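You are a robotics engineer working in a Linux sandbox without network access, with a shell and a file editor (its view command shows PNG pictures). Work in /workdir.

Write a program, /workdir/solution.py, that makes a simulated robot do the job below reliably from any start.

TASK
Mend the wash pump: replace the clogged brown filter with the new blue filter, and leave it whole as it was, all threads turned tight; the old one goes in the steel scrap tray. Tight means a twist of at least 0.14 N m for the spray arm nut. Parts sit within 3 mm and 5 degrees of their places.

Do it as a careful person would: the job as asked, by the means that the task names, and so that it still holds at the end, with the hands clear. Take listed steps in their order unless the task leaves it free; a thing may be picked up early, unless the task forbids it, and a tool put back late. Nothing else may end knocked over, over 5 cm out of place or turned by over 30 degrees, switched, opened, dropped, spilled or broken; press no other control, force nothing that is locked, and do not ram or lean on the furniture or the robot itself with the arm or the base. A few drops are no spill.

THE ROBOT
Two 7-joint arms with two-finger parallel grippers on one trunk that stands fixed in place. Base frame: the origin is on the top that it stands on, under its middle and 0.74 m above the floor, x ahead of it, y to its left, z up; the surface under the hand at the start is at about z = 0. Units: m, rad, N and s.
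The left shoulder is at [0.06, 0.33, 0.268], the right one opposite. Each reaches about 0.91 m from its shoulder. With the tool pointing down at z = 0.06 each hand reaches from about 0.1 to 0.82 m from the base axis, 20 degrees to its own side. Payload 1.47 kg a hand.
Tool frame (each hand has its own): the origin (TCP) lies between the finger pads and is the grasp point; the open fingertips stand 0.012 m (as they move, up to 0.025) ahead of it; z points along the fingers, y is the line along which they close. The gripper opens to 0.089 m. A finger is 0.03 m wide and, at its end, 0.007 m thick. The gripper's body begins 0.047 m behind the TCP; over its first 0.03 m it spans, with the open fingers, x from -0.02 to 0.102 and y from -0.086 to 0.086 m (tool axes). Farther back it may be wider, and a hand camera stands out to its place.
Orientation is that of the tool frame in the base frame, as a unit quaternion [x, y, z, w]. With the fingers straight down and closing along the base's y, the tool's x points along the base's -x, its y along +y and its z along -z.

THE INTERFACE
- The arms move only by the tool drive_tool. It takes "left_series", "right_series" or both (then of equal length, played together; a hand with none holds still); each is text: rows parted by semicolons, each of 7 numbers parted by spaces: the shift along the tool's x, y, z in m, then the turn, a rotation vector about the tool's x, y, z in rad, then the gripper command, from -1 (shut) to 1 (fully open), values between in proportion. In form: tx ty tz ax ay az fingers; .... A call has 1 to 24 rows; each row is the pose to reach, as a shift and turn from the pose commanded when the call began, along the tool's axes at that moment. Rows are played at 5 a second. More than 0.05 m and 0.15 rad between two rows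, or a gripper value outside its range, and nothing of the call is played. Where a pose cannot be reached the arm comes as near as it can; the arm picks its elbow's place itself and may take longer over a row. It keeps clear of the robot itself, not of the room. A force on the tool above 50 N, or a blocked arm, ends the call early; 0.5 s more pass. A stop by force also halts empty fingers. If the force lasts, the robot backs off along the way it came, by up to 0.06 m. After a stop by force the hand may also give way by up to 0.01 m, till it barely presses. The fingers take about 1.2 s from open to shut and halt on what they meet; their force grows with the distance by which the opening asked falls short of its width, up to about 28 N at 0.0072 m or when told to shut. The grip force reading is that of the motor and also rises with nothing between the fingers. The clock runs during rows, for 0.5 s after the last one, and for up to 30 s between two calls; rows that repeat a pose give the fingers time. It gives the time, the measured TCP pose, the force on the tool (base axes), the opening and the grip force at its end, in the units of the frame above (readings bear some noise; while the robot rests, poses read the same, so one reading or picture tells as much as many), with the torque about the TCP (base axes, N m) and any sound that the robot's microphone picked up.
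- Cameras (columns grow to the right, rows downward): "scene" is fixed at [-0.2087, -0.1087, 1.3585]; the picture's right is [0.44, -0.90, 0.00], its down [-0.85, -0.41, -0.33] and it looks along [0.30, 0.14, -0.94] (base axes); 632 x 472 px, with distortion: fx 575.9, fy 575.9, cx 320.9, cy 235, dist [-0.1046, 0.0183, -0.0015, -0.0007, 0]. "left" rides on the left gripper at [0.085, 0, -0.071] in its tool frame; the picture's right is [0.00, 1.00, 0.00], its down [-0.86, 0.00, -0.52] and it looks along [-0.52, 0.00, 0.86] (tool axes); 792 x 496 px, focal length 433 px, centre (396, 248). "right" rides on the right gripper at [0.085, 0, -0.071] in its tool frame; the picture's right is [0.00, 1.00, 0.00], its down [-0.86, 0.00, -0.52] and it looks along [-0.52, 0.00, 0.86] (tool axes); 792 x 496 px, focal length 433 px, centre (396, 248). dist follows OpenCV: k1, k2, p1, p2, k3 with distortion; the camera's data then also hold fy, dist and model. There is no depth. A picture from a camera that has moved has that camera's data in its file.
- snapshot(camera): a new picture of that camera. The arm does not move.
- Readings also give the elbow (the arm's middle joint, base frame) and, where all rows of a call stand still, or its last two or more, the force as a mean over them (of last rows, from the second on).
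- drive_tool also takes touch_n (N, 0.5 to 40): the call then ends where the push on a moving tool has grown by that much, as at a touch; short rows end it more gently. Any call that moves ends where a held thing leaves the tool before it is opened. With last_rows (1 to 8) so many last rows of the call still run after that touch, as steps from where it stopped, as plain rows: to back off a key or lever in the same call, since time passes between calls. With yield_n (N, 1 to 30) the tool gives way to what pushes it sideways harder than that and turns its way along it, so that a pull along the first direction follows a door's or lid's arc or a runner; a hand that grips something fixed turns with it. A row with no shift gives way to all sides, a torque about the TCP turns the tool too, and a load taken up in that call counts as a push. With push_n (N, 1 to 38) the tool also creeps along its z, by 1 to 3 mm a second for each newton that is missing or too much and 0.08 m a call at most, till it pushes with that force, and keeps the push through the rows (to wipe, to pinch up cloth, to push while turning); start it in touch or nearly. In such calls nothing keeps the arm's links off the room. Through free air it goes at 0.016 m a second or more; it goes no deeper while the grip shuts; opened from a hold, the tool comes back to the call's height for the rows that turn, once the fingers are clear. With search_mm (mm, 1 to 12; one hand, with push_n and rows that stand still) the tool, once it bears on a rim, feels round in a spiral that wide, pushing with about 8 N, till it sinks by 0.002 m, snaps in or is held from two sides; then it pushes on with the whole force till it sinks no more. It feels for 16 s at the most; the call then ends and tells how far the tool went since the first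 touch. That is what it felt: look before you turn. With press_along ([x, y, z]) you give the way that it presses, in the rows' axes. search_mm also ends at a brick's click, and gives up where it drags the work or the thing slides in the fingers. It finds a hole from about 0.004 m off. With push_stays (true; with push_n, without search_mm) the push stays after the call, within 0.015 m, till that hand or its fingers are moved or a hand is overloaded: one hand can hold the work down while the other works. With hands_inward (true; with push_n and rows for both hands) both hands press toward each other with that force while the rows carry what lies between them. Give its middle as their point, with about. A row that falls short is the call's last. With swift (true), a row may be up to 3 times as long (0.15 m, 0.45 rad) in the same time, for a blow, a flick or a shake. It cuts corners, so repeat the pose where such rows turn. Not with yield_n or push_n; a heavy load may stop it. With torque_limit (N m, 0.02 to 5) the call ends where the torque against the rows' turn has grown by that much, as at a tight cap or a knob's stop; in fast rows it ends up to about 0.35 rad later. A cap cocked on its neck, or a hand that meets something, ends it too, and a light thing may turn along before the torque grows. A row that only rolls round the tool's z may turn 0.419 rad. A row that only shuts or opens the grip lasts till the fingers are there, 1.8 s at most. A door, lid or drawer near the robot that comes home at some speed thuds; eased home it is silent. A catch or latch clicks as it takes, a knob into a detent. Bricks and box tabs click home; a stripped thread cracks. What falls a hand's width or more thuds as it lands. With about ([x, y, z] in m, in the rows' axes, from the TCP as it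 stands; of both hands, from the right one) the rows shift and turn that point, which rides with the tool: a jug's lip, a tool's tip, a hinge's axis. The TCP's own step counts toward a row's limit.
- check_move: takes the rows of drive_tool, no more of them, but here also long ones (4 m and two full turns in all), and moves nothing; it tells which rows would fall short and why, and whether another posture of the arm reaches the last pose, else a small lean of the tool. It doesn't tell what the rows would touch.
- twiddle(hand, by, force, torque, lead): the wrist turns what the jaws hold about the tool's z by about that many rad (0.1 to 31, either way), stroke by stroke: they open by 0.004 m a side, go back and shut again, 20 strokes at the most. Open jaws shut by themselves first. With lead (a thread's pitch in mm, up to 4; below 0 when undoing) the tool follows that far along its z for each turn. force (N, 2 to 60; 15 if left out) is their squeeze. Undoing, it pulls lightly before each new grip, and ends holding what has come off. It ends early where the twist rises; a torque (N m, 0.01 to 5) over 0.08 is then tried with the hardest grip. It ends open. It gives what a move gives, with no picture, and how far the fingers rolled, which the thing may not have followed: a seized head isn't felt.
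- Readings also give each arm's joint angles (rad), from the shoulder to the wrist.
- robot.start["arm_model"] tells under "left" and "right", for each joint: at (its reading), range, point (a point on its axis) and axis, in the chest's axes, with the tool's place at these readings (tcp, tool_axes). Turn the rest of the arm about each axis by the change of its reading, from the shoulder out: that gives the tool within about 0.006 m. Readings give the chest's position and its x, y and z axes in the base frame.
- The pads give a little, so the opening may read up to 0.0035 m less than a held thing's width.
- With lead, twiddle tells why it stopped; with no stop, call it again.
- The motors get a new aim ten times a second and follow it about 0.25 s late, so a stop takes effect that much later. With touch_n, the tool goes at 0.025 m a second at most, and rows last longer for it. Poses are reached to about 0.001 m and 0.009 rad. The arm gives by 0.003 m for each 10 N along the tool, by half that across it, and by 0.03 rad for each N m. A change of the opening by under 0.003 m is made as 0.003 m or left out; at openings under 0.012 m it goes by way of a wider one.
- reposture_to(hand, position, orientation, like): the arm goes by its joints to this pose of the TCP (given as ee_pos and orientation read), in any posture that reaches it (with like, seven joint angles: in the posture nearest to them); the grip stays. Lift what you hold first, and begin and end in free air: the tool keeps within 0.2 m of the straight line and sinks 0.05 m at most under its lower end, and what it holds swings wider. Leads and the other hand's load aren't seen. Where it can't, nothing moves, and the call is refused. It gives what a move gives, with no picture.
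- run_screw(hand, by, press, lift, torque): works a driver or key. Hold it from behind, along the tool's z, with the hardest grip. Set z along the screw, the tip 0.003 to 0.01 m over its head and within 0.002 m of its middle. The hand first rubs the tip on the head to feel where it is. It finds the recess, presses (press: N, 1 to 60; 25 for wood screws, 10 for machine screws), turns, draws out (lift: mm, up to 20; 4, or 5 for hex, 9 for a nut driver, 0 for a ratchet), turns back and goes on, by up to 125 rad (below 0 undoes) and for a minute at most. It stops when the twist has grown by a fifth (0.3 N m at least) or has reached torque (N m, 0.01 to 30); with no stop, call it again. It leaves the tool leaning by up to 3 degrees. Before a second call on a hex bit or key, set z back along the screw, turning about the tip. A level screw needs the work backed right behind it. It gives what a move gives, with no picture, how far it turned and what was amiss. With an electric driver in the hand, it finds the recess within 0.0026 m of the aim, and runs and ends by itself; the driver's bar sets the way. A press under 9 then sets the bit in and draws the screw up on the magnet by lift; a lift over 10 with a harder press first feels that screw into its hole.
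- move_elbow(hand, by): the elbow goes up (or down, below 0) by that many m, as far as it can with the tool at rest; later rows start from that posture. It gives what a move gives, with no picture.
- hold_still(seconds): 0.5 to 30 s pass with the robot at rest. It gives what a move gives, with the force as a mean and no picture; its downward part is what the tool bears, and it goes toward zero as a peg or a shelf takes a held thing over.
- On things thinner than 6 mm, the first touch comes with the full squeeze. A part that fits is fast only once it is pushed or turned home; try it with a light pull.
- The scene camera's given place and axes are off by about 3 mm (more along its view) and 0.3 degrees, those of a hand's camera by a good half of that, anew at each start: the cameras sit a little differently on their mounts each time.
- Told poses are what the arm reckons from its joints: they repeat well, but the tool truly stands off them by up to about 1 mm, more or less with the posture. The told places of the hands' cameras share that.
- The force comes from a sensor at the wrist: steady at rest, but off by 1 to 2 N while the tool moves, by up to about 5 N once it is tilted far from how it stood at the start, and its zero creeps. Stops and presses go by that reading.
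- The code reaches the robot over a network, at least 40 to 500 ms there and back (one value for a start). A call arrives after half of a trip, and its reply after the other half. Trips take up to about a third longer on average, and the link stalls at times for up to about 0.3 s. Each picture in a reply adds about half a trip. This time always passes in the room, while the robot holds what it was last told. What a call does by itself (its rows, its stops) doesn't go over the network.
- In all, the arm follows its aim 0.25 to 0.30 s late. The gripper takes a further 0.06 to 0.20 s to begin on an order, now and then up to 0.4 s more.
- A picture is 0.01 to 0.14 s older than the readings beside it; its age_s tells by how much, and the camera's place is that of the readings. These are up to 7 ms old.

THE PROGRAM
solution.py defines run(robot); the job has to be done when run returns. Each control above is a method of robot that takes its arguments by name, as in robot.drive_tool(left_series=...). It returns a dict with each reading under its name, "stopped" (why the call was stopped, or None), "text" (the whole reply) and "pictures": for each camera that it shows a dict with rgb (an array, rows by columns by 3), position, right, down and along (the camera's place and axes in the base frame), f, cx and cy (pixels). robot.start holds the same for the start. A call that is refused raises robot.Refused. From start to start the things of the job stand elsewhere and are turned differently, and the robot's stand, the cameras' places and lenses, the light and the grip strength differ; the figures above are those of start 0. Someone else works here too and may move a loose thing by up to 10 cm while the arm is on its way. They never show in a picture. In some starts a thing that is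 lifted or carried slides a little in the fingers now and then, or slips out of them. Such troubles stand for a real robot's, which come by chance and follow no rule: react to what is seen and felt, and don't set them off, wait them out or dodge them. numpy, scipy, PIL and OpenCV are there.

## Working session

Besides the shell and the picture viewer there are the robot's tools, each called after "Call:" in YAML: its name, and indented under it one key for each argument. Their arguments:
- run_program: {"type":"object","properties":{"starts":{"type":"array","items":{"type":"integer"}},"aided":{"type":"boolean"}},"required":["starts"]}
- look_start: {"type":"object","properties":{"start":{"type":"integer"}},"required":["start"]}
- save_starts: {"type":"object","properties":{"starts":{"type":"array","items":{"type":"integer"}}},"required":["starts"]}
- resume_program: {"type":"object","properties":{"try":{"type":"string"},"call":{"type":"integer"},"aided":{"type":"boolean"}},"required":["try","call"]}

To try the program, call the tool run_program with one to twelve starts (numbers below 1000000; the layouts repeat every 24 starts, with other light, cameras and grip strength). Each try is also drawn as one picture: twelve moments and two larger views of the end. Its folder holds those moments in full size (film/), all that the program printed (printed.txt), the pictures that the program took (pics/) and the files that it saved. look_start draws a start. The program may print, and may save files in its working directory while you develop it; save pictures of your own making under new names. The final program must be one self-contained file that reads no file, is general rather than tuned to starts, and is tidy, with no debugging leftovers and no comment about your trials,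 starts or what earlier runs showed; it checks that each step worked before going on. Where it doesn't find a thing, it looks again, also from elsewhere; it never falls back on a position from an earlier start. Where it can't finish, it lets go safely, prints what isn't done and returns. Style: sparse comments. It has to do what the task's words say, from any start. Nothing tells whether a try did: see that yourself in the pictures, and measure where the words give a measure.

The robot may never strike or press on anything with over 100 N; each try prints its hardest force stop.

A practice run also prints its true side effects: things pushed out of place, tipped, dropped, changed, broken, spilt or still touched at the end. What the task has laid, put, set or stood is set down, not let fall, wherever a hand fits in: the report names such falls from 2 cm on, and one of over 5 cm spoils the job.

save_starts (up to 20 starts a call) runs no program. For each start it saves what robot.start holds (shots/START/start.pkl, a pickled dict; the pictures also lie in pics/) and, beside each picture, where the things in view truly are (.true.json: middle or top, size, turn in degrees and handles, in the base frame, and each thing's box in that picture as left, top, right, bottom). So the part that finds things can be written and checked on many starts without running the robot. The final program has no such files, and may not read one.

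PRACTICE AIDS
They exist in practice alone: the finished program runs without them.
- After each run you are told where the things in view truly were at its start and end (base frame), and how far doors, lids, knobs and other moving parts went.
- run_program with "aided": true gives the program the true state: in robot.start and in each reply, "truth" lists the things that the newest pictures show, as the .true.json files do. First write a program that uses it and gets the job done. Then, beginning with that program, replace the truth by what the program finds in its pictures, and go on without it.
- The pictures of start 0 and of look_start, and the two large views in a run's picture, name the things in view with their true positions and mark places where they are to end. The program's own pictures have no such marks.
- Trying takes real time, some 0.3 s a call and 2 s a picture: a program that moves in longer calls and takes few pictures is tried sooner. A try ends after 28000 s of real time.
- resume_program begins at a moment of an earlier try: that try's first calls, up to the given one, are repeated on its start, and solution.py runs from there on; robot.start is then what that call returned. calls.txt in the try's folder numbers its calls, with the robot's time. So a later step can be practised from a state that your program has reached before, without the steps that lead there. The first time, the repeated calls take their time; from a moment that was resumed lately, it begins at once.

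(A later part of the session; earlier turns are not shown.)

```bash
cd /workdir; ls runs | tail -12; for d in runs/037_start*; do echo == $d; grep -n -i -E "lower|NO |tight|turn" $d/trace.txt | head -20; done
```

```text
036_start154
036_start155
036_start156
036_start157
037_start102
037_start132
037_start138
037_start139
037_start141
037_start142
037_start148
037_start157
== runs/037_start102
32:  35   56.8 turn -2.1 0.1006 [ 5.3 -2.8  0.8] [ 0.09  0.23 -0.02] 
35:  44   69.3 turn -4.2 0.1018 [7.2 5.2 2.3] [-0.02 -0.15 -0.02] 
38:  53   81.6 turn -4.2 0.1029 [6.5 4.8 2.6] [ 0.1  -0.05 -0.02] 
41:  62   94.5 turn -4.21 0.1041 [6.  6.3 2.4] [ 0.05 -0.08 -0.02] 
44:  70  106.1 turn -4.2 0.1053 [6.1 4.9 1.9] [ 0.03 -0.17 -0.03] 
47:  77  116.4 turn -4.2 0.1065 [7.  4.3 1.4] [ 0.07  0.07 -0.02] 
50:  83  126.8 turn -4.2 0.1076 [6.8 4.3 2. ] [ 0.18  0.12 -0.03] 
53:  91  138.4 turn -4.21 0.1088 [7.  1.1 0.5] [ 0.01  0.1  -0.03] 
56:  97  147.9 turn -4.2 0.11 [5.6 2.5 1.4] [-0.18 -0.07 -0.01] 
59: 105  159.0 turn -4.2 0.1111 [4.9 0.  0.8] [ 0.04 -0.16  0.01] 
65: 115  174.8 lower nut 0.7 [-0.1  0.3  1.1]
82: 135  200.0 lower spray arm 1.2 [0.1 0.4 0.9]
99: 161  231.6 lower brown filter 1.0 [0.1 0.5 0.6]
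114: 184  261.6 lower blue filter 1.5 [0.2 0.2 0.3]
122: 193  272.2     NO  spray arm sup 0.11 seen 0.90 doubt 0.56 [0.3703 0.4661 0.    ] err [ 44.3 -36.9   0. ] yaw -3.4 tilt 0.0/0
146: 230  332.4 lower spray arm 1.4 [-0.4  0.5  0.6]
162: 255  357.8 lower nut 0.7 [ 2.6  0.2 -2.5]
163: 256  359.6 turn 2.1 0.1094 [ 0.6  3.1 -1.7] [ 0.13 -0.01  0.01] 
166: 262  368.9 turn 4.2 0.1082 [ 4.1  0.7 -0.1] [-0.02  0.08  0.02] 
169: 270  379.7 turn 4.2 0.1071 [7.3 1.5 2.2] [0.04 0.   0.02] 
== runs/037_start132
32:  42   70.8 turn -2.11 0.1006 [ 4.3 -0.6 -0.2] [ 0.06  0.02 -0.03] 
35:  51   84.3 turn -4.2 0.1018 [-0.2  0.6  0.3] [-0.07 -0.06 -0.02] 
38:  60   97.5 turn -4.2 0.1029 [-0.3  4.1  1.3] [ 0.02 -0.03 -0.02] 
41:  69  111.1 turn -4.2 0.1041 [-5.5  4.4  1.4] [-0.02 -0.08 -0.02] 
44:  78  124.8 turn -4.2 0.1053 [-1.5  6.2 -0.2] [ 0.04 -0.16 -0.02] 
47:  87  138.3 turn -4.2 0.1065 [-0.9  4.5  1.7] [ 0.02 -0.04 -0.03] 
50:  95  150.9 turn -4.21 0.1076 [-4.   1.1  1.4] [-0.04  0.02  0.  ] 
53: 104  164.0 turn -4.21 0.1088 [-4.5  1.3  1.1] [-0.04 -0.03  0.  ] 
56: 111  174.9 turn -4.2 0.11 [-1.3  4.3 -0.3] [-0.11 -0.15 -0.03] 
59: 119  187.9 turn -4.21 0.1111 [-1.2  3.9  1.8] [ 0.03 -0.09 -0.01] 
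65: 128  201.2 lower nut 4.5 [-0.8  0.2  0.6]
82: 149  226.9 lower spray arm 0.9 [-0.8 -0.3  0.6]
99: 167  253.2 lower brown filter 1.1 [-0.9 -0.2 -0.3]
114: 192  288.4 lower blue filter 1.3 [-0.8  0.4  0.9]
130: 215  316.3 lower spray arm 1.1 [-0.8  0.5  0.1]
146: 239  344.2 lower nut 1.5 [-0.4 -0.2 -0.4]
147: 240  346.2 turn 2.09 0.1094 [-5.4  4.5  2.6] [ 0.02 -0.08  0.03] 
150: 248  358.9 turn 4.2 0.1082 [-1.2  0.5 -0.6] [-0.08 -0.33 -0.02] 
153: 256  370.6 turn 4.2 0.1071 [ 6.1  3.7 -0.7] [-0.03 -0.38  0.02] 
156: 263  381.9 turn 4.2 0.1059 [2.8 3.9 0.8] [ 0.19 -0.29  0.04] 
== runs/037_start138
32:  40   69.8 turn -2.1 0.1006 [ 0.5 -4.2  0.1] [-0.08  0.15 -0.03] 
35:  49   83.7 turn -4.2 0.1018 [ 3.4  1.4 -2.2] [-0.01 -0.05 -0.04] 
38:  58   98.2 turn -4.2 0.1029 [-3.1 -1.6  1. ] [-0.12  0.1  -0.03] 
41:  67  111.7 turn -4.2 0.1041 [ 1.8 -2.9 -0.1] [-0.13 -0.11 -0.02] 
44:  76  124.7 turn -4.2 0.1053 [ 2.6 -3.6  0. ] [ 0.03  0.12 -0.03] 
47:  85  138.0 turn -4.2 0.1065 [ 2.4 -3.1 -0.2] [ 0.   -0.01 -0.03] 
50:  94  151.0 turn -4.2 0.1076 [-0.1 -1.3  0.7] [-0.02  0.02 -0.04] 
53: 102  163.5 turn -4.2 0.1088 [-1.1 -3.9  3. ] [-0.18  0.   -0.04] 
56: 111  177.8 turn -4.2 0.11 [ 0.4 -4.9  0.2] [ 0.01  0.14 -0.04] 
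59: 120  191.5 turn -4.2 0.1111 [ 0.1 -0.7  0.6] [-0.02  0.01 -0.02] 
65: 130  208.9 lower nut 1.0 [-0.1  0.1  0.8]
82: 148  235.8 lower spray arm 0.9 [0.  0.2 0.6]
99: 176  274.0 lower brown filter 0.6 [-0.1 -0.2  0.9]
114: 204  312.8 lower blue filter 1.2 [-0.1  0.   1.3]
130: 228  347.3 lower spray arm 0.9 [-0.8  0.6  1.2]
146: 250  373.0 lower nut 1.2 [-0.4  0.5  1.2]
147: 251  375.0 turn 2.1 0.1094 [-0.2 -0.2  0.7] [ 0.02 -0.05  0.02] 
150: 257  385.0 turn 4.2 0.1082 [-2.8 -7.3  0.5] [-0.02 -0.08  0.04] 
153: 262  394.6 turn 4.2 0.1071 [ 0.1 -6.1  0.5] [0.13 0.01 0.01] 
156: 267  404.2 turn 4.2 0.1059 [-0.9 -4.5  0.6] [-0.14 -0.03  0.01] 
== runs/037_start139
32:  38   76.3 turn -2.1 0.1006 [0.4 0.5 0.5] [0.01 0.04 0.02] 
35:  47   91.4 turn -4.2 0.1018 [-3.3  3.4  2.1] [-0.12  0.16 -0.02] 
38:  56  106.5 turn -4.21 0.1029 [-4.6  0.3 -1.6] [-0.23 -0.13 -0.03] 
41:  65  121.5 turn -4.2 0.1041 [-4.3  4.   2.5] [-0.08 -0.09 -0.02] 
44:  72  134.3 turn -4.2 0.1053 [-6.7 -2.4 -1.1] [-0.1   0.18  0.  ] 
47:  80  149.1 turn -4.2 0.1065 [-6.7 -2.9  0.2] [-0.12  0.07 -0.03] 
50:  89  164.5 turn -4.2 0.1076 [-7.9  0.1  1.3] [-0.18 -0.08 -0.01] 
53:  97  178.9 turn -4.2 0.1088 [-7.8 -0.2  0.7] [-0.05  0.08 -0.01] 
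56: 104  192.1 turn -4.2 0.11 [-8.1  0.   1.7] [ 0.01  0.07 -0.02] 
59: 113  207.7 turn -4.2 0.1112 [-3.4 -0.5  0.7] [-0.05  0.08  0.  ] 
65: 122  222.2 lower nut -0.2 [0.2 0.7 0.1]
82: 146  258.9 lower spray arm 0.7 [-0.2  0.7  0.9]
99: 168  294.2 lower brown filter -0.0 [0.2 0.6 0.8]
114: 193  337.4 lower blue filter 1.3 [0.3 1.  1.3]
130: 214  369.6 lower spray arm 1.0 [-0.3  0.6  1.7]
146: 235  399.8 lower nut 1.4 [-0.1  0.1  1.3]
147: 236  401.9 turn 2.1 0.1094 [-7.7  2.7  4.5] [0.07 0.12 0.05] 
150: 242  413.6 turn 4.2 0.1082 [5.  6.5 1.1] [-0.02 -0.14  0.02] 
153: 248  425.8 turn 4.2 0.1071 [0.6 4.5 1.8] [-0.12  0.09  0.02] 
156: 254  437.6 turn 4.2 0.1059 [1.1 5.9 0.9] [-0.16 -0.09  0.04] 
== runs/037_start141
32:  37   59.9 turn -2.1 0.1006 [0.6 0.  0.1] [-0.03  0.03  0.01] 
35:  46   71.6 turn -4.2 0.1018 [4.2 0.1 0.2] [-0.02 -0.04 -0.02] 
38:  55   83.3 turn -4.2 0.1029 [ 0.2 -3.1  0. ] [-0.07  0.05 -0.02] 
41:  63   95.0 turn -4.2 0.1041 [ 0.5 -3.2 -0.4] [-0.01  0.1  -0.02] 
44:  72  106.8 turn -4.21 0.1053 [0.3 3.9 1.5] [-0.06 -0.23 -0.03] 
47:  81  119.5 turn -4.19 0.1064 [4.5 0.9 0.1] [-0.03  0.03 -0.02] 
50:  90  132.1 turn -4.21 0.1076 [ 1.1  1.  -0.1] [-0.04  0.09  0.  ] 
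53:  99  144.5 turn -4.2 0.1088 [ 4.8 -2.6  0. ] [-0.15  0.03 -0.03] 
56: 107  155.6 turn -4.2 0.11 [ 4.6 -3.3 -0.4] [-0.11 -0.07 -0.02] 
59: 116  167.6 turn -4.2 0.1111 [ 0.8 -2.7  0.1] [-0.16 -0.01  0.  ] 
65: 125  180.0 lower nut 1.7 [-0.2  0.4  0.8]
82: 145  203.4 lower spray arm 1.4 [-0.2  0.3  0. ]
99: 172  234.5 lower brown filter 0.9 [0.  0.7 0.7]
114: 194  263.8 lower blue filter 1.6 [0.  0.3 0.2]
130: 218  289.5 lower spray arm 1.1 [-0.6  0.9  0.6]
146: 242  314.6 lower nut 0.7 [-0.1  0.1  0.9]
147: 243  316.4 turn 2.1 0.1094 [0.3 4.  1.8] [-0.02 -0.05  0.03] 
150: 249  325.8 turn 4.19 0.1083 [ 0.3 -3.1  0.2] [-0.19  0.01  0.04] 
153: 254  334.7 turn 4.2 0.1071 [-0.1  1.2  0.1] [-0.32 -0.09  0.04] 
156: 262  346.0 turn 4.2 0.1059 [ 2.3 -2.7  0.3] [-0.11 -0.1   0.04] 
== runs/037_start142
32:  36   72.9 turn -2.1 0.1006 [-6.4  1.1  1.9] [-0.04 -0.19 -0.02] 
35:  44   87.3 turn -4.2 0.1018 [-8.  -4.3  0.4] [-0.03  0.15  0.  ] 
38:  51  100.3 turn -4.2 0.1029 [-8.5 -4.9 -0.6] [-0.06  0.06 -0.02] 
41:  57  112.3 turn -4.2 0.1041 [-9.6 -3.2  1.1] [-0.07  0.05 -0.02] 
44:  66  127.9 turn -4.2 0.1053 [-11.1  -2.5   1. ] [-0.25 -0.05 -0.01] 
47:  75  143.2 turn -4.2 0.1065 [-6.3 -1.5  1.3] [-0.03  0.13 -0.02] 
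50:  82  157.1 turn -4.2 0.1076 [-5.9 -2.1  1.2] [-0.15 -0.07 -0.01] 
53:  91  172.4 turn -4.21 0.1088 [-9.8 -3.2  1.7] [-0.04  0.05 -0.02] 
56:  97  184.4 turn -4.2 0.11 [-7.3 -1.5  1.2] [-0.2  -0.14 -0.02] 
59: 106  200.3 turn -4.21 0.1112 [-6.4 -2.3  1.1] [0.01 0.08 0.03] 
65: 115  216.2 lower nut -2.2 [-0.3 -0.7  1.3]
82: 139  253.1 lower spray arm 0.8 [ 0.  -0.3  0.7]
99: 162  291.9 lower brown filter 0.5 [-0.4 -0.4  0.8]
114: 190  338.7 lower blue filter 1.3 [0.  1.2 1.4]
130: 217  380.8 lower spray arm 0.5 [-0.4  0.3  0.9]
146: 237  410.0 lower nut 1.4 [ 1.1 -3.3 -3.6]
147: 238  412.2 turn 2.11 0.1094 [-3.6 -1.9  0.4] [0.   0.15 0.  ] 
150: 246  426.3 turn 4.2 0.1082 [-1.4  4.4  2.2] [-0.08  0.02  0.04] 
153: 253  439.4 turn 4.2 0.1071 [-1.2  3.4  1.6] [0.05 0.02 0.04] 
156: 261  453.8 turn 4.2 0.1059 [-6.   0.5  2.4] [ 0.02 -0.02  0.04] 
== runs/037_start148
32:  41   74.2 turn -2.09 0.1006 [ 0.3 -0.3  0. ] [ 0.   -0.01 -0.03] 
35:  48   86.6 turn -4.2 0.1018 [-2.6 -0.9 -1.6] [-0.09 -0.02 -0.02] 
38:  56  100.9 turn -4.2 0.1029 [-7.  -0.6 -0.5] [-0.17 -0.09 -0.03] 
41:  63  113.7 turn -4.2 0.1041 [-5.3 -1.6 -1.3] [-0.13  0.1   0.  ] 
44:  71  127.9 turn -4.2 0.1053 [-4.3  1.4  1.7] [-0.08 -0.01 -0.02] 
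47:  80  142.6 turn -4.2 0.1064 [-6.3 -0.6 -1.5] [-0.16  0.09 -0.01] 
50:  89  157.4 turn -4.2 0.1076 [-5.8 -4.8 -1.9] [-0.18  0.14 -0.01] 
53:  97  171.3 turn -4.2 0.1088 [-5.7 -1.2 -1.5] [-0.19  0.07  0.  ] 
56: 106  185.9 turn -4.2 0.11 [-6.1 -1.1 -1.6] [-0.06  0.03 -0.01] 
59: 115  201.1 turn -4.19 0.1111 [-3.2 -0.4  0. ] [-0.05  0.06  0.01] 
65: 124  215.9 lower nut 1.1 [-0.2 -0.3  1.1]
82: 142  244.3 lower spray arm 2.3 [-0.2  0.2  0.7]
99: 163  278.2 lower brown filter 2.2 [-0.2  0.2 -0.1]
114: 188  321.2 lower blue filter 1.9 [-0.4  0.3  1.3]
130: 210  354.3 lower spray arm 1.3 [-0.1  0.6  0.5]
146: 235  387.1 lower nut 1.8 [-0.3  0.   0.9]
147: 236  389.2 turn 2.11 0.1094 [-0.8 -3.7 -0.4] [-0.13 -0.02  0.04] 
150: 244  402.9 turn 4.2 0.1082 [-10.3   0.3   5.4] [-0.06  0.16  0.04] 
153: 252  417.1 turn 4.21 0.1071 [-6.8 -0.4  2. ] [-0.1   0.11  0.04] 
156: 260  430.8 turn 4.2 0.1059 [-7.   3.5  3.2] [-0.1   0.01  0.03] 
== runs/037_start157
32:  38   67.7 turn -2.1 0.1006 [-2.7 -6.2  0.2] [-0.1   0.13 -0.02] 
35:  47   81.9 turn -4.2 0.1018 [-4.3 -4.8  0. ] [-0.26 -0.03 -0.01] 
38:  56   95.0 turn -4.2 0.1029 [ 0.5 -0.4  0.1] [ 0.03  0.04 -0.03] 
41:  65  108.0 turn -4.2 0.1041 [-3.9 -5.5 -0.4] [-0.13  0.14  0.  ] 
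44:  74  122.3 turn -4.19 0.1053 [ 2.2 -4.   0.4] [-0.15  0.   -0.03] 
47:  82  134.3 turn -4.2 0.1065 [ 0.3 -3.7 -0.2] [-0.13  0.06 -0.04] 
50:  89  146.0 turn -4.19 0.1076 [ 1.9 -1.3 -0.2] [-0.19 -0.11 -0.03] 
53:  96  157.4 turn -4.2 0.1088 [-7.3 -1.9  0.8] [-0.23 -0.05 -0.02] 
56: 105  171.1 turn -4.2 0.11 [-4.3 -0.5  1.3] [-0.05  0.05 -0.02] 
59: 113  184.4 turn -4.2 0.1111 [-2.4 -2.1  0.5] [-0.06  0.11  0.  ] 
65: 122  196.9 lower nut 1.0 [0.1 0.1 0.5]
82: 144  226.4 lower spray arm 0.6 [-0.2  0.2  0.8]
99: 171  261.5 lower brown filter 0.4 [0.2 0.6 0.9]
114: 193  295.0 lower blue filter 1.1 [-0.9  0.7  1.6]
130: 217  325.5 lower spray arm 0.9 [0.  0.2 1.1]
146: 236  348.7 lower nut 1.4 [0.1 0.  1.5]
147: 237  350.6 turn 2.1 0.1094 [ 5.3 -3.8 -1.9] [-0.09 -0.08  0.  ] 
150: 245  363.7 turn 4.2 0.1082 [-0.3  0.1  0.8] [0.   0.   0.03] 
153: 250  373.3 turn 4.2 0.1071 [ 0.  -0.3  1.4] [ 0.02 -0.04  0.03] 
156: 256  383.3 turn 4.2 0.1059 [-0.3  0.1  0.8] [-0.04  0.02  0.02] 
```

```bash
cd /workdir; tail -40 runs/037_start142/trace.txt; echo; tail -32 runs/037_start148/trace.txt; cat runs/037_start142/printed.txt
```

```text
 234  404.9 look d051_screw_on-thread_on-bring_over
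 234  404.9     grip nut [-0.  -0.  25.1] [0.1718 0.1511 0.1269] err [ 0.8 -0.9  0.9] yaw 0.0 tilt 0.0/0
 234  404.9     yes pump sup 0.86 seen 0.54 doubt 0.14 [0.1716 0.151  0.    ] err [ 1.6 -0.   0. ] yaw -0.2 tilt 0.0/0
 237  410.0 lower nut 1.4 [ 1.1 -3.3 -3.6]
 238  412.2 turn 2.11 0.1094 [-3.6 -1.9  0.4] [0.   0.15 0.  ] 
 241  417.2 look d052_screw_on-regrip
 241  417.2     yes pump sup 0.90 seen 0.50 doubt 0.14 [0.1714 0.1502 0.    ] err [ 0.4 -0.8  0. ] yaw -0.3 tilt 0.0/0
 246  426.3 turn 4.2 0.1082 [-1.4  4.4  2.2] [-0.08  0.02  0.04] 
 249  431.4 look d053_screw_on-regrip
 249  431.4     yes pump sup 0.88 seen 0.50 doubt 0.14 [0.1715 0.1506 0.    ] err [ 0.5 -0.4  0. ] yaw -0.2 tilt 0.0/0
 253  439.4 turn 4.2 0.1071 [-1.2  3.4  1.6] [0.05 0.02 0.04] 
 256  444.1 look d054_screw_on-regrip
 256  444.1     yes pump sup 0.90 seen 0.49 doubt 0.14 [0.1715 0.1505 0.    ] err [ 0.5 -0.5  0. ] yaw -0.2 tilt 0.0/0
 261  453.8 turn 4.2 0.1059 [-6.   0.5  2.4] [ 0.02 -0.02  0.04] 
 264  459.0 look d055_screw_on-regrip
 264  459.0     yes pump sup 0.85 seen 0.50 doubt 0.14 [0.1713 0.1507 0.    ] err [ 0.3 -0.3  0. ] yaw -0.1 tilt 0.0/0
 269  468.5 turn 4.2 0.1047 [-5.5  1.8  3. ] [ 0.05 -0.05  0.04] 
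 272  473.8 look d056_screw_on-regrip
 272  473.8     yes pump sup 0.90 seen 0.50 doubt 0.13 [0.1716 0.1507 0.    ] err [ 0.6 -0.3  0. ] yaw -0.3 tilt 0.0/0
 277  483.5 turn 4.2 0.1036 [-8.8 -0.4  3.7] [-0.03  0.04  0.04] 
 280  488.6 look d057_screw_on-regrip
 280  488.6     yes pump sup 0.85 seen 0.52 doubt 0.14 [0.1717 0.1504 0.    ] err [ 0.7 -0.6  0. ] yaw -0.2 tilt 0.0/0
 285  497.6 turn 4.2 0.1024 [-0.8 -0.2  0.8] [-0.02 -0.05  0.03] 
 288  502.3 look d058_screw_on-regrip
 288  502.3     yes pump sup 0.89 seen 0.54 doubt 0.13 [0.1713 0.1504 0.    ] err [ 0.3 -0.6  0. ] yaw -0.2 tilt 0.0/0
 291  509.1 turn 4.19 0.1012 [-1.8  2.7  0.5] [-0.04 -0.03  0.03] 
 294  514.2 look d059_screw_on-regrip
 294  514.2     yes pump sup 0.91 seen 0.55 doubt 0.13 [0.1716 0.1504 0.    ] err [ 0.6 -0.6  0. ] yaw -0.2 tilt 0.0/0
 299  523.2 turn 4.2 0.1001 [-4.4 -2.4  1. ] [0.01 0.01 0.04] 
 302  528.4 look d060_screw_on-regrip
 302  528.4     yes pump sup 0.90 seen 0.56 doubt 0.14 [0.1714 0.1504 0.    ] err [ 0.4 -0.6  0. ] yaw -0.2 tilt 0.0/0
 305  535.3 turn 4.21 0.1 [3.1 1.1 0.6] [ 0.09  0.04 -0.15] stopped in row 11 (left hand): the torque grew by the amount asked; th
 312  543.4 tight True [ 0.27 -0.02  0.24]
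 317  551.1 look d061_inspect-views_from
 317  551.1     yes brown filter sup 0.79 seen 1.00 doubt 0.19 [ 0.2016 -0.1606 -0.0007] err [ 1.6  1.4 -4.7] yaw 0.0 tilt 0.0/0
 320  556.7 look d062_inspect-views_from
 323  561.7 look d063_inspect-views_from
 323  561.7     yes pump sup 0.93 seen 1.44 doubt 0.12 [0.1722 0.1513 0.    ] err [1.2 0.3 0. ] yaw -0.1 tilt 0.0/0
 323  561.7     yes blue filter sup 0.84 seen 1.34 doubt 0.15 [0.1726 0.1502 0.0499] err [ 1.6 -0.8  3.9] yaw -0.0 tilt 0.0/0
 323  561.7 PRINT The pump has its new filter, the nut is tight and the old filter is in the tray.

 247  408.1 look d053_screw_on-regrip
 247  408.1     yes pump sup 0.67 seen 0.48 doubt 0.15 [0.1725 0.1498 0.    ] err [ 2.5 -1.2  0. ] yaw 0.4 tilt 0.0/0
 252  417.1 turn 4.21 0.1071 [-6.8 -0.4  2. ] [-0.1   0.11  0.04] 
 255  422.3 look d054_screw_on-regrip
 255  422.3     yes pump sup 0.71 seen 0.48 doubt 0.15 [0.1727 0.1493 0.    ] err [ 2.7 -1.7  0. ] yaw 0.4 tilt 0.0/0
 260  430.8 turn 4.2 0.1059 [-7.   3.5  3.2] [-0.1   0.01  0.03] 
 263  435.7 look d055_screw_on-regrip
 263  435.7     yes pump sup 0.70 seen 0.47 doubt 0.14 [0.1726 0.1495 0.    ] err [ 2.6 -1.5  0. ] yaw 0.3 tilt 0.0/0
 266  442.1 turn 4.2 0.1047 [-4.   4.4  3.8] [0.02 0.05 0.02] 
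 269  447.1 look d056_screw_on-regrip
 269  447.1     yes pump sup 0.70 seen 0.47 doubt 0.14 [0.1726 0.1497 0.    ] err [ 2.6 -1.3  0. ] yaw 0.4 tilt 0.0/0
 272  453.4 turn 4.2 0.1036 [-7.8  0.6  1.8] [-0.05 -0.02  0.03] 
 275  458.4 look d057_screw_on-regrip
 275  458.4     yes pump sup 0.72 seen 0.47 doubt 0.15 [0.1727 0.1496 0.    ] err [ 2.7 -1.4  0. ] yaw 0.5 tilt 0.0/0
 277  464.1 turn 4.2 0.1024 [-7.4  0.8  5. ] [0.   0.21 0.04] 
 280  469.0 look d058_screw_on-regrip
 280  469.0     yes pump sup 0.68 seen 0.48 doubt 0.15 [0.1727 0.1498 0.    ] err [ 2.7 -1.2  0. ] yaw 0.5 tilt 0.0/0
 282  474.4 turn 4.2 0.1012 [-7.4  0.5  2.1] [-0.36 -0.01  0.02] 
 285  479.4 look d059_screw_on-regrip
 285  479.4     yes pump sup 0.66 seen 0.50 doubt 0.15 [0.1725 0.1496 0.    ] err [ 2.5 -1.4  0. ] yaw 0.4 tilt 0.0/0
 290  488.1 turn 4.2 0.1001 [-7.2  0.   2.1] [-0.09  0.03  0.04] 
 293  493.1 look d060_screw_on-regrip
 293  493.1     yes pump sup 0.62 seen 0.52 doubt 0.14 [0.1725 0.1499 0.    ] err [ 2.5 -1.1  0. ] yaw 0.4 tilt 0.0/0
 296  498.5 turn 4.19 0.1 [-1.1  3.5  1.6] [-0.01 -0.09 -0.13] stopped in row 7 (left hand): the torque grew by the amount asked; the
 306  509.3 tight True [ 0.05 -0.31  0.26]
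 311  517.0 look d061_inspect-views_from
 311  517.0     yes brown filter sup 0.76 seen 1.00 doubt 0.19 [ 0.2038 -0.1614  0.0003] err [ 1.8 -0.4 -3.7] yaw 0.0 tilt 0.0/0
 314  522.3 look d062_inspect-views_from
 317  526.6 look d063_inspect-views_from
 317  526.6     yes pump sup 0.94 seen 1.42 doubt 0.12 [0.1725 0.1497 0.    ] err [ 2.5 -1.3  0. ] yaw -0.2 tilt 0.0/0
 317  526.6     yes blue filter sup 0.81 seen 1.36 doubt 0.14 [0.1732 0.1482 0.0502] err [ 2.2 -1.8  4.2] yaw -0.0 tilt 0.0/0
 317  526.6 PRINT The pump has its new filter, the nut is tight and the old filter is in the tray.
degraded {'gain': np.float64(1.35), 'cast': array([1.08, 1.04, 0.92]), 'told': 1}
The pump has its new filter, the nut is tight and the old filter is in the tray.
```

```bash
cd /workdir/dev; cat m6_job.py | sed -n 1,330p
```

```text
@dataclass(frozen=True)
class Grasp:
    tool: Pose       # in the part's frame
    width: float
    opening: float
    by_hub: bool
    upright: bool


class Job:
    STROKE = 2.1     # the wrist turns this far to either side of the radius
    TIGHT = 0.24     # N m, well over what is asked and under what turns the pump on the table

    def __init__(self, robot):
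        self.robot = robot
        reading = dict(robot.start)
        self.hand, self.helper = Hand(robot, "left", reading), Hand(robot, "right", reading)
        self.scene = Scene(robot, self.hand, [self.hand.shoulder, self.helper.shoulder])
        self.things = self.scene.things
        self.arm_yaw = 0.0
        self.gripped_width = 0.0
        self.blocked = []   # tool poses that the fingers couldn't get down to

    # Moving about

    def azimuth(self, pose):
        return self.hand.polar(pose)[1]

    def out_at(self, azimuth, radius, z, roll=0.0, lean=0.0):
        offset = [radius * np.cos(azimuth), radius * np.sin(azimuth), z]
        return Pose.tool(self.hand.shoulder * [1, 1, 0] + offset, azimuth + roll, lean)

    def over(self, pose, z, roll=0.0):
        return Pose.tool(pose.at_height(z).p, self.azimuth(pose) + roll)

    def check_hold(self):
        name = self.scene.held
        if name and self.hand.width < self.gripped_width - 0.005:
            self.things[name] = self.hand.pose @ self.scene.in_hand
            self.scene.held = None
            self.hand.rest(1.0)
            raise Trouble(f"the {name} slipped out of the fingers")

    def move(self, waypoints, within=0.0006, hand=None):
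        hand = hand or self.hand
        stopped = hand.follow(waypoints)
        if not stopped:
            hand.settle(waypoints[-1], within)
        if hand is self.hand:
            self.check_hold()
        if stopped:
            raise Trouble(f"the {hand.side} hand was stopped on its way: {stopped}")

    def feel_to(self, goal, force):
        touched = self.hand.feel_to(goal, force)
        self.check_hold()
        return touched

    def travel(self, goal, hand=None):
        hand = hand or self.hand
        outline = gripper_outline(max(hand.width, hand.opening))
        if hand is self.hand and self.scene.held:
            outline = np.vstack([outline, self.scene.in_hand.apply(part_outline(self.scene.held))])
        routes = plan_routes(hand, hand.pose, goal, outline, self.scene.terrain())
        route = next((route for route in routes[:5] if hand.can_follow(route)), None)
        if route is None:
            raise Trouble(f"there is no clear way for the {hand.side} hand")
        self.move(route, 0.002, hand)

    def rise_to(self, z):
        if self.hand.pose.p[2] < z:
            self.move([self.hand.pose.at_height(z)], within=0.01)

    def unwind(self):
        """Brings the elbow back on top if it has swung far round."""
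        if abs(self.hand.read("joint angles")[2]) > 1.2:
            azimuth = self.azimuth(self.hand.pose)
            goal = self.out_at(azimuth, 0.46, 0.37)
            self.travel(goal)
            with suppress(self.robot.Refused):
                self.hand.reposture(goal, like=[-azimuth, 0, 0, 1.7, 0, 1.4, 0])

    # Finding things

    def views_from(self, poses):
        views = []
        for pose in poses:
            try:
                self.travel(pose)
            except Trouble:
                continue
            views.append(self.scene.look())
        if not views:
            raise Trouble("the hand can't get to a place to look from")
        return views

    def sweep(self, wide):
        stops = (((-1.0, 0.5), (-0.6, 0.54), (-0.1, 0.5), (0.5, 0.46), (1.3, 0.36)) if wide
                 else ((1.0, 0.32), (0.3, 0.38), (-0.45, 0.38), (-1.1, 0.46)))
        return self.views_from([self.out_at(azimuth, radius, 0.36, lean=-0.35) for azimuth, radius in stops])

    def examine(self, name, near):
        radius, azimuth, *_ = self.hand.polar(near)
        views = self.views_from([self.out_at(azimuth, np.clip(radius, 0.21, 0.62), max(near.p[2], 0.01) + 0.2, roll)
                                 for roll in (1.6, 0, -1.6)])
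        return self.scene.verify(name, views, near)

    def locate(self, name, views, near=None):
        scene = self.scene
        if name not in PARTS:
            return scene.search(name, views, near)
        if scene.on_post(name) and not scene.confirm(PUMP, views, keep=False):
            scene.search(PUMP, views, near)
        return any(self.examine(name, suspect.pose) for suspect in scene.suspects(name, views, near, 0.18))

    def find_again(self, name):
        """Looks for a thing that isn't where it was: first round its last place, then over the whole table."""
        last = self.things[self.scene.lie(name)]
        radius, azimuth, *_ = self.hand.polar(last)
        self.rise_to(0.2)
        if not self.scene.held:
            self.hand.opening = FULL_OPENING
        views = self.views_from([self.out_at(azimuth + side * 0.06 / radius, np.clip(radius + 0.02, 0.26, 0.55), 0.33,
                                             side * 0.5, lean=-0.25) for side in (-1, 1)])
        if not self.locate(name, views, last):
            self.find_anywhere(name, views)

    def find_anywhere(self, name, views=()):
        for wide in (False, True):
            views = [*views, *self.sweep(wide)]
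            if self.locate(name, views):
                return
        raise Trouble(f"the {name} is nowhere to be seen")

    def survey(self):
        scene = self.scene
        self.helper.follow([self.helper.pose.at_height(0.38), Pose.tool([0.36, -0.2, 0.38], 2.2),
                            Pose.tool([0.34, -0.39, 0.33], 1.1)])
        self.rise_to(0.36)
        views = []
        for wide in (False, True):
            views += self.sweep(wide)
            if scene.search(LEAFLET, views):
                break
        if not scene.search(PUMP, views):
            self.find_anywhere(PUMP)
        self.study_pump()
        for view in views:
            view.set_mount(scene.mount)
        if LEAFLET in self.things:
            scene.confirm(LEAFLET, views, reach=0.012, slack=0.002)
        for name in (TRAY, NEW):
            if not scene.search(name, views):
                self.find_anywhere(name)
        scene.mark_bare(views)

    def study_pump(self):
        """Measures the pump from several sides, and with it how the camera sits on the hand."""
        scene = self.scene
        for name in (OLD, ARM, NUT):
            self.things[name] = self.things[PUMP].at_height(PARTS[name].seat)
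        for _ in range(3):
            views = self.views_from([self.over(self.things[PUMP], z, roll)
                                     for z, roll in ((0.26, 0), (0.2, 1.9), (0.2, 0), (0.2, -1.9))])
            scene.calibrate(views)
            if all(scene.confirm(PUMP, [view], keep=False) for view in views) and scene.confirm(PUMP, views):
                break
            self.find_again(PUMP)
        else:
            raise Trouble("the pump can't be measured")
        scene.update(ARM, fit(ARM, scene.guess_on_post(ARM, views), views, scene.solids(ARM), level=1e-5).pose)
        self.arm_yaw = self.things[ARM].yaw - self.things[PUMP].yaw

    # Taking a part

    def plan_grasp(self, name):
        """By the hub, upright and along the radius, or as near to that as the surroundings allow."""
        part, pose = PARTS[name], self.things[name]
        radial = wrap(self.azimuth(pose) - pose.yaw)
        headings = (sorted((0.0, np.pi), key=lambda heading: abs(wrap(heading - radial))) if name in BARS
                    else [radial + roll for roll in (0, 0.5, -0.5, 1, -1, 1.5, -1.5, 2, -2)])
        offsets = (0, 0.055, -0.055, 0.04, -0.04, 0.08, -0.08, 0.1, -0.1, 0.115, -0.115) if name in BARS else (0,)
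        leans = (0, 0.1, -0.1, 0.2, -0.2, 0.3, -0.3, 0.4, -0.4, 0.5, -0.5)
        terrain = self.scene.terrain(name, *((PUMP, *PARTS) if self.scene.on_post(name) else ()))
        plays = ((0.016, 0.005), (0.008, 0.001))
        for (play, margin), offset, lean, heading in product(plays, offsets, leans, headings):
            width = part.blade if offset else part.width
            grasp = Pose.tool([offset, 0, part.grip + 0.012 * abs(lean)], heading, lean)
            tool = pose @ grasp
            if any(all(difference(tool, other) < (0.012, 0.25)) for other in self.blocked):
                continue
            if self.hand.reaches(tool) and terrain.headroom(tool.apply(gripper_outline(width + play)), margin) > 0:
                return Grasp(grasp, width, width + play, by_hub=not offset, upright=not lean)
        raise Trouble(f"the {name} lies where the hand can't take it")

    def still_there(self, name, keep=True):
        """Looks at a part on the way to it, and searches for it if it has gone."""
        scene = self.scene
        views = [scene.look()]
        if scene.on_post(name):
            if name == NUT:
                name = PUMP
            elif keep:
                scene.confirm(PUMP, views)
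        if scene.confirm(name, views, keep, level=0.02 if keep else 0.001):
            return True
        self.find_again(name)
        return False

    def approach(self, name, grasp, look_closely):
        """Brings the open fingers round the part, looking on the way; False if it has been moved meanwhile."""
        self.hand.opening = FULL_OPENING
        self.travel(self.things[name] @ grasp.tool.shifted(0.09 * UP))
        if not self.still_there(name):
            return False
        self.hand.opening = grasp.opening
        self.move([self.things[name] @ grasp.tool.shifted(0.045 * UP)])
        if look_closely and not self.still_there(name, keep=grasp.by_hub):
            return False
        tool = self.things[name] @ grasp.tool
        self.hand.settle(self.things[name] @ grasp.tool.shifted(0.045 * UP))
        if self.feel_to(tool, 4) and self.hand.error(tool)[0] > 0.004:
            if not self.scene.on_post(name):
                self.blocked.append(tool)
            self.find_again(name)
            return False
        return not look_closely or self.still_there(name, keep=False)

    def grip(self, name, width):
        opening = self.hand.opening
        self.hand.set_opening(0)
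        self.gripped_width = self.hand.width
        if abs(self.gripped_width - width) > 0.004:
            self.hand.set_opening(opening)
            raise Trouble(f"the fingers didn't close on the {name}")

    def hold(self, name):
        """Notes that the part now rides with the hand, in the middle between the fingers."""
        in_hand = self.hand.pose.inverse() @ self.things[name]
        self.scene.held, self.scene.in_hand = name, in_hand.shifted([0, -in_hand.p[1], 0])

    def take(self, name):
        """Grips a part as it lies and lifts it; gives the grasp."""
        scene, hand = self.scene, self.hand
        self.unwind()
        look_closely = True
        for _ in range(4):
            name = scene.lie(name)
            before, grasp = self.things[name], self.plan_grasp(name)
            if self.approach(name, grasp, look_closely):
                break
            # A part that is found again in the same place just shows badly from close by.
            look_closely = apart(before, self.things[scene.lie(name)]) > 0.005
        else:
            raise Trouble(f"the {name} can't be got at")
        self.blocked.clear()
        self.grip(name, grasp.width)
        on_post = scene.on_post(name)
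        if name == NUT and on_post:
            self.unscrew()
        self.hold(name)
        rise = STUD_TOP + 0.015 - self.things[name].p[2] if on_post else 0.03
        if self.feel_to(hand.pose.shifted(rise * UP), 9):
            self.let_go()
            raise Trouble(f"the {name} doesn't come free")
        if name == NUT and on_post:
            hand.raise_elbow()
        scene.look()
        return grasp

    def fetch(self, name):
        """Takes a part by its hub and right way up. One that lies awkwardly is laid on a free place first."""
        for _ in range(5):
            grasp = self.take(name)
            if grasp.by_hub and (name != ARM or self.scene.arm_upright):
                return
            if grasp.by_hub and grasp.upright:
                self.turn_over()
            self.lay_down()
            self.find_again(name)
        raise Trouble(f"the {name} can't be gripped properly")

    # Turning the spray arm over

    def meeting_place(self):
        """Where the spray arm's middle can be held out to the helper, and the helper's pose at its tip."""
        terrain, outline = self.scene.terrain(), gripper_outline(0.05)
        for z in np.arange(0.28, 0.42, 0.02):
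            place = self.out_at(-0.1, 0.26, z)
            middle = Pose.flat(*place.p, self.helper.polar(place)[1])
            tip = middle @ Pose.tool([-0.11, 0, 0], 0, lean=-np.pi / 2)
            points = [tip.backed(back).spun(roll).apply(outline) for roll in (-1.6, 0, 1.6) for back in (0, 0.1)]
            if terrain.headroom(np.vstack([*points, middle.apply(part_outline(ARM)) - 0.03 * UP]), 0.02) > 0.02:
                return middle, tip
        raise Trouble("there is no room to turn the spray arm over")

    def turn_over(self):
        """The helper takes the held spray arm by a tip, rolls it until its nozzles are up and gives it back."""
        scene, helper = self.scene, self.helper
        if scene.in_hand.R[0, 0] < 0:
            scene.in_hand = scene.in_hand.spun(np.pi)
        middle, tip = self.meeting_place()
        place = middle.shifted(-PARTS[scene.held].height / 2 * UP)
        self.travel(self.tool_at(place))
        scene.look()
        self.move([self.tool_at(place)], within=0.001)
        across = 0.0 if scene.held == TOPPLED else -np.pi / 2
        with self.helper_out():
            self.travel(tip.backed(0.06), helper)
            self.move([tip.backed(0.06).spun(across), tip.spun(across)], 0.001, helper)
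            helper.set_opening(0)
            self.check_hold()
            if abs(helper.width - PARTS[TOPPLED].blade) > 0.005:
                raise Trouble("the right hand didn't get hold of the spray arm")
            self.let_go()
            self.roll_upright(middle, tip)
            self.take_back()

    @contextmanager
    def helper_out(self):
        """Points the helper ahead for a while. It tips in its shoulder's plane, or else its wrist would flip."""
        helper = self.helper
        rest, foot = helper.pose, helper.shoulder * [1, 1, 0]
        down, ahead = Pose.tool(foot + [0.45, 0, 0.38], 0), Pose.tool(foot + [0.6, 0, 0.38], 0, lean=-np.pi / 2)
        helper.opening = 0.05
        helper.follow([down])
        helper.raise_elbow()
        helper.follow([ahead])
        try:
            yield
```

```bash
cd /workdir/dev; cat m6_job.py | sed -n 330,620p
```

```text
            yield
        finally:
            helper.set_opening(0.05)
            clear = helper.pose.backed(0.06)
            helper.follow([clear, Pose.tool(clear.p, np.arctan2(clear.R[1, 2], clear.R[0, 2]), lean=-np.pi / 2)])
            self.travel(ahead, helper)
            helper.raise_elbow()
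            helper.follow([down, rest])

    def roll_upright(self, middle, tip):
        scene = self.scene
        for way in ([tip.spun(-np.pi / 2)], [tip, tip.spun(np.pi / 2)]):
            self.move(way, 0.001, self.helper)
            scene.update(ARM, middle.shifted(-PARTS[ARM].height / 2 * UP))
            views = [scene.look()]
            if not scene.confirm(ARM, views, reach=0.01, rise=0.006, tilt=0.06):
                raise Trouble("the spray arm isn't seen in the right hand")
            scene.arm_upright = scene.shows_nozzles(views)
            if scene.arm_upright:
                return

    def take_back(self):
        part = PARTS[ARM]
        tool = self.things[ARM] @ Pose.tool(part.grip * UP, 0)
        self.hand.opening = part.width + 0.024
        self.move([tool.shifted(0.045 * UP)], within=0.001)
        self.feel_to(tool, 4)
        self.grip(ARM, part.width)
        self.hold(ARM)

    # Setting a part down

    def parking_place(self, name):
        """A free, well seen place on the table near the pump, with room for the hand."""
        tool = self.scene.in_hand.inverse()
        footprint = part_outline(name)
        outline = np.vstack([tool.apply(gripper_outline(PARTS[name].width + 0.025)), footprint])
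        outline[:, 2] = np.maximum(outline[:, 2], 0.002)
        cells = self.scene.cells[self.scene.bare]
        offset = cells[:, :2] - self.hand.shoulder[:2]
        radius, azimuth = np.hypot(*offset.T), np.arctan2(offset[:, 1], offset[:, 0])
        distance = np.linalg.norm(cells - self.things[PUMP].p, axis=1)
        terrain, places = self.scene.terrain(), []
        for yaw in np.arange(24) * np.pi / 12:
            spin, roll = Pose.flat(0, 0, 0, yaw), abs(wrap(yaw + tool.yaw - azimuth))
            usable = (radius > 0.24) & (radius < 0.55) & (roll < 1.9) & (offset[:, 0] > 0.05)
            usable &= np.hypot(*(offset + spin.apply(tool.p)[:2]).T) > 0.22
            points = cells[usable][:, None] + spin.apply(outline)
            crowding = sum(terrain.headroom(points, margin) < 0 for margin in (0.03, 0.045))
            unseen = 1 - self.scene.bare_share(points[:, -len(footprint):])
            cost = (distance + 0.08 * roll + 1.5 * np.maximum(0.3 - radius, 0))[usable] + 0.06 * crowding + 2 * unseen
            cost[(terrain.headroom(points, 0.018) < 0) | (unseen > 0.3)] = np.inf
            if np.isfinite(cost).any():
                places.append((cost.min(), spin.shifted(cells[usable][cost.argmin()])))
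        if not places:
            raise Trouble(f"there is no free place for the {name}")
        return min(places, key=lambda place: place[0])[1]

    def place_on(self, name, base):
        """Where the held part is to rest in the tray or on the pump, turned so that the hand gets there."""
        pose = self.things[base].at_height(TRAY_FLOOR if base == TRAY else PARTS[name].seat)
        tool = self.scene.in_hand.inverse()
        radial = self.azimuth(pose) - (pose @ tool).yaw
        yaws = self.arm_yaw + np.array([0, np.pi]) if name == ARM else radial + np.array([0, 0.8, -0.8, 1.6, -1.6])
        place = next((pose.spun(yaw) for yaw in yaws if self.hand.reaches(pose.spun(yaw) @ tool)), None)
        if place is None or (name == NUT and tool.tilt < np.pi - 0.05):
            raise Trouble(f"the {name} has to be gripped anew")
        return place

    def tool_at(self, place):
        return place @ self.scene.in_hand.inverse()

    def height_of_held(self):
        return (self.hand.pose @ self.scene.in_hand).p[2]

    def lower(self, place, force=4):
        """Lowers the held part until it bears; gives how far that is above its place."""
        self.feel_to(self.hand.pose.at_height(self.tool_at(place).p[2] - 0.005), force)
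        return self.height_of_held() - place.p[2]

    def comes_down(self, place):
        tolerance = 0.018 if self.scene.held == TOPPLED else 0.008
        return any(self.lower(place) < tolerance for _ in range(2))

    def release(self):
        if not self.hand.opening:
            self.hand.set_opening(self.hand.width + 0.018)

    def let_go(self):
        self.things[self.scene.held] = (self.hand.pose @ self.scene.in_hand).levelled()
        self.scene.held = None
        self.release()
        self.move([self.hand.pose.shifted(0.08 * UP)], within=0.005)

    def lay_down(self):
        name = self.scene.held
        place = self.parking_place(name)
        self.travel(self.tool_at(place).shifted(0.025 * UP))
        self.scene.look()
        self.move([self.tool_at(place).shifted(0.025 * UP)], within=0.002)
        if not self.comes_down(place):
            self.scene.bare &= np.linalg.norm(self.scene.cells - place.p, axis=2) > 0.05
            raise Trouble(f"something is in the way under the {name}")
        self.let_go()
        self.things[name] = self.things[name].at_height(0.0)

    def park(self, name):
        self.lay_down()
        if not self.scene.confirm(name, [self.scene.look()]):
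            self.find_again(name)

    def bring_over(self, name, base, z):
        """Holds the part at height z right over its place on the base, and gives that place."""
        for _ in range(4):
            self.travel(self.tool_at(self.place_on(name, base).at_height(z)))
            if self.scene.confirm(base, [self.scene.look()]):
                place = self.place_on(name, base)
                self.move([self.tool_at(place.at_height(z))], within=0.0004)
                return place
            self.find_again(base)
        raise Trouble(f"the {base} can't be made out")

    def scrap(self, name):
        place = self.bring_over(name, TRAY, TRAY_RIM + 0.02)
        if not self.comes_down(place):
            raise Trouble(f"the {name} doesn't go down into the tray")
        self.let_go()
        if not self.scene.confirm(name, [self.scene.look()], rise=0.003):
            self.find_again(name)
        if not self.scene.in_tray(name):
            raise Trouble(f"the {name} isn't in the tray")

    def thread_on(self, name, depth, tolerance):
        """Lowers the held part over the post until its underside is at the given height."""
        place = self.bring_over(name, PUMP, STUD_TOP + 0.014).at_height(depth)
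        for force, search in ((4, 0), (8, 2), (8, 4), (8, 0)):
            if self.lower(place, force) < tolerance:
                return
            self.scene.look()
            if self.height_of_held() - depth < tolerance:
                return
            if search:
                self.hand.feel_for_hole(search)
                self.check_hold()
        self.feel_to(self.tool_at(place.at_height(STUD_TOP + 0.014)), 9)
        raise Trouble(f"the {name} doesn't go over the post")

    def seat(self, name):
        self.thread_on(name, PARTS[name].seat, 0.003)
        self.let_go()
        if not self.is_seated(name, [self.scene.look()]):
            raise Trouble(f"the {name} doesn't sit right")

    def is_seated(self, name, views):
        """Whether the part lies level round the post. Blur makes it look higher, so the exact height is left to feel."""
        if not (self.scene.confirm(PUMP, views) and self.scene.confirm(name, views, rise=0.004)):
            return False
        place = self.things[PUMP].inverse() @ self.things[name]
        askew = abs(wrap(2 * (place.yaw - self.arm_yaw))) / 2 if name == ARM else 0.0
        return np.hypot(*place.p[:2]) < 0.005 and abs(place.p[2] - PARTS[name].seat) < 0.01 and askew < 0.06

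    # The nut

    def regrip(self, roll):
        """Opens, turns the wrist back, centres it on the stud and grips the nut again."""
        hand = self.hand
        hand.set_opening(0.052)
        hand.roll(hand.polar(hand.pose)[2] - roll)
        self.scene.confirm(PUMP, [self.scene.look()])
        hand.settle(self.over(self.things[PUMP], self.things[NUT].p[2] + PARTS[NUT].grip, roll))
        self.grip(NUT, PARTS[NUT].width)

    def turn_nut(self, angle, **options):
        """Turns the gripped nut, inwards if the angle is positive, and follows its thread."""
        before = self.hand.polar(self.hand.pose)[2]
        stopped = self.hand.roll(angle, angle / (2 * np.pi) * PITCH, **options)
        turned = before - self.hand.polar(self.hand.pose)[2]
        height = self.things[NUT].p[2] - turned / (2 * np.pi) * PITCH
        self.things[NUT] = self.things[NUT].at_height(np.clip(height, PARTS[NUT].seat, STUD_TOP))
        return stopped

    def unscrew(self):
        hand = self.hand
        for _ in range(20):
            self.turn_nut(hand.polar(hand.pose)[2] - self.STROKE)
            if not hand.feel_to(hand.pose.shifted(0.004 * UP), 4, 0.002):
                self.things[NUT] = self.things[PUMP].at_height(hand.pose.p[2] - PARTS[NUT].grip)
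                return
            self.regrip(-self.STROKE)
        raise Trouble("the nut doesn't come off")

    def draw_tight(self):
        """Turns on in small steps; whether the twist rose to that of a tight nut."""
        twists = [0.0]
        for _ in range(25):
            self.hand.roll(0.02)
            twists.append(self.hand.read("wrist_torque")[2])
            if np.mean(twists[-2:]) > self.TIGHT:
                return True
        return False

    def screw_on(self, name):
        hand, seat = self.hand, PARTS[name].seat
        self.thread_on(name, STUD_TOP - 0.003, 0.002)
        self.things[name], self.scene.held = self.things[PUMP].at_height(STUD_TOP - 0.003), None
        for _ in range(20):
            if self.turn_nut(hand.polar(hand.pose)[2] + self.STROKE, torque_limit=0.15) and self.draw_tight():
                break
            self.regrip(self.STROKE)
        else:
            raise Trouble("the nut doesn't get tight")
        hand.set_opening(0.06)
        self.move([hand.pose.shifted(0.08 * UP)], within=0.005)
        if self.things[name].p[2] > seat + 0.002:
            raise Trouble("the nut went tight before it was down")

    # The job

    def transfer(self, name, deliver, attempts=7):
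        for attempt in range(attempts):
            try:
                if attempt:
                    if self.scene.held:
                        self.lay_down()
                    self.release()
                    self.find_again(name)
                self.fetch(name)
                return deliver(name)
            except (Trouble, self.robot.Refused) as trouble:
                if attempt == attempts - 1:
                    raise
                print(f"Trying again: {trouble}.")

    def inspect(self):
        scene = self.scene
        views = self.views_from([self.over(self.things[TRAY], 0.2)])
        if not (scene.confirm(OLD, views, rise=0.003) and scene.in_tray(OLD)):
            self.find_again(TRAY)
            self.find_again(OLD)
            if not scene.in_tray(OLD):
                self.transfer(OLD, self.scrap)
        views = self.views_from([self.over(self.things[PUMP], 0.23, roll) for roll in (-0.6, 0.6)])
        self.things[NEW] = self.things[PUMP].at_height(PARTS[NEW].seat)
        if not self.is_seated(NEW, views):
            raise Trouble("the blue filter isn't seen in its place")
        arm = fit(ARM, self.things[ARM], views, scene.solids(ARM), level=1e-5)
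        if abs(wrap(2 * (arm.pose.yaw - self.things[PUMP].yaw - self.arm_yaw))) / 2 > np.radians(5):
            raise Trouble("the spray arm has turned")

    def withdraw(self):
        """Sets down what is held and takes the open hand up."""
        hand = self.hand
        with suppress(Trouble, self.robot.Refused):
            if self.scene.held:
                self.lay_down()
        with suppress(Trouble, self.robot.Refused):
            if self.scene.held:
                hand.feel_to(hand.pose.at_height(0.02), 4)
            self.release()
            hand.follow([hand.pose.at_height(max(hand.pose.p[2], 0.3))])

    def steps(self):
        return [
            ("find the pump, the tray and the blue filter", self.survey),
            ("take the nut off", lambda: self.transfer(NUT, self.park)),
            ("take the spray arm off", lambda: self.transfer(ARM, self.park)),
            ("put the brown filter in the tray", lambda: self.transfer(OLD, self.scrap)),
            ("fit the blue filter", lambda: self.transfer(NEW, self.seat)),
            ("refit the spray arm", lambda: self.transfer(ARM, self.seat)),
            ("screw the nut tight", lambda: self.transfer(NUT, self.screw_on)),
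            ("check the result", self.inspect),
        ]


def run(robot):
    job = Job(robot)
    steps = job.steps()
    try:
        while steps:
            steps[0][1]()
            steps.pop(0)
        print("The pump has its new filter, the nut is tight and the old filter is in the tray.")
    except Exception as trouble:
        print(f"Stopped: {trouble}. Not done: {'; '.join(title for title, _ in steps)}.")
    job.withdraw()
```

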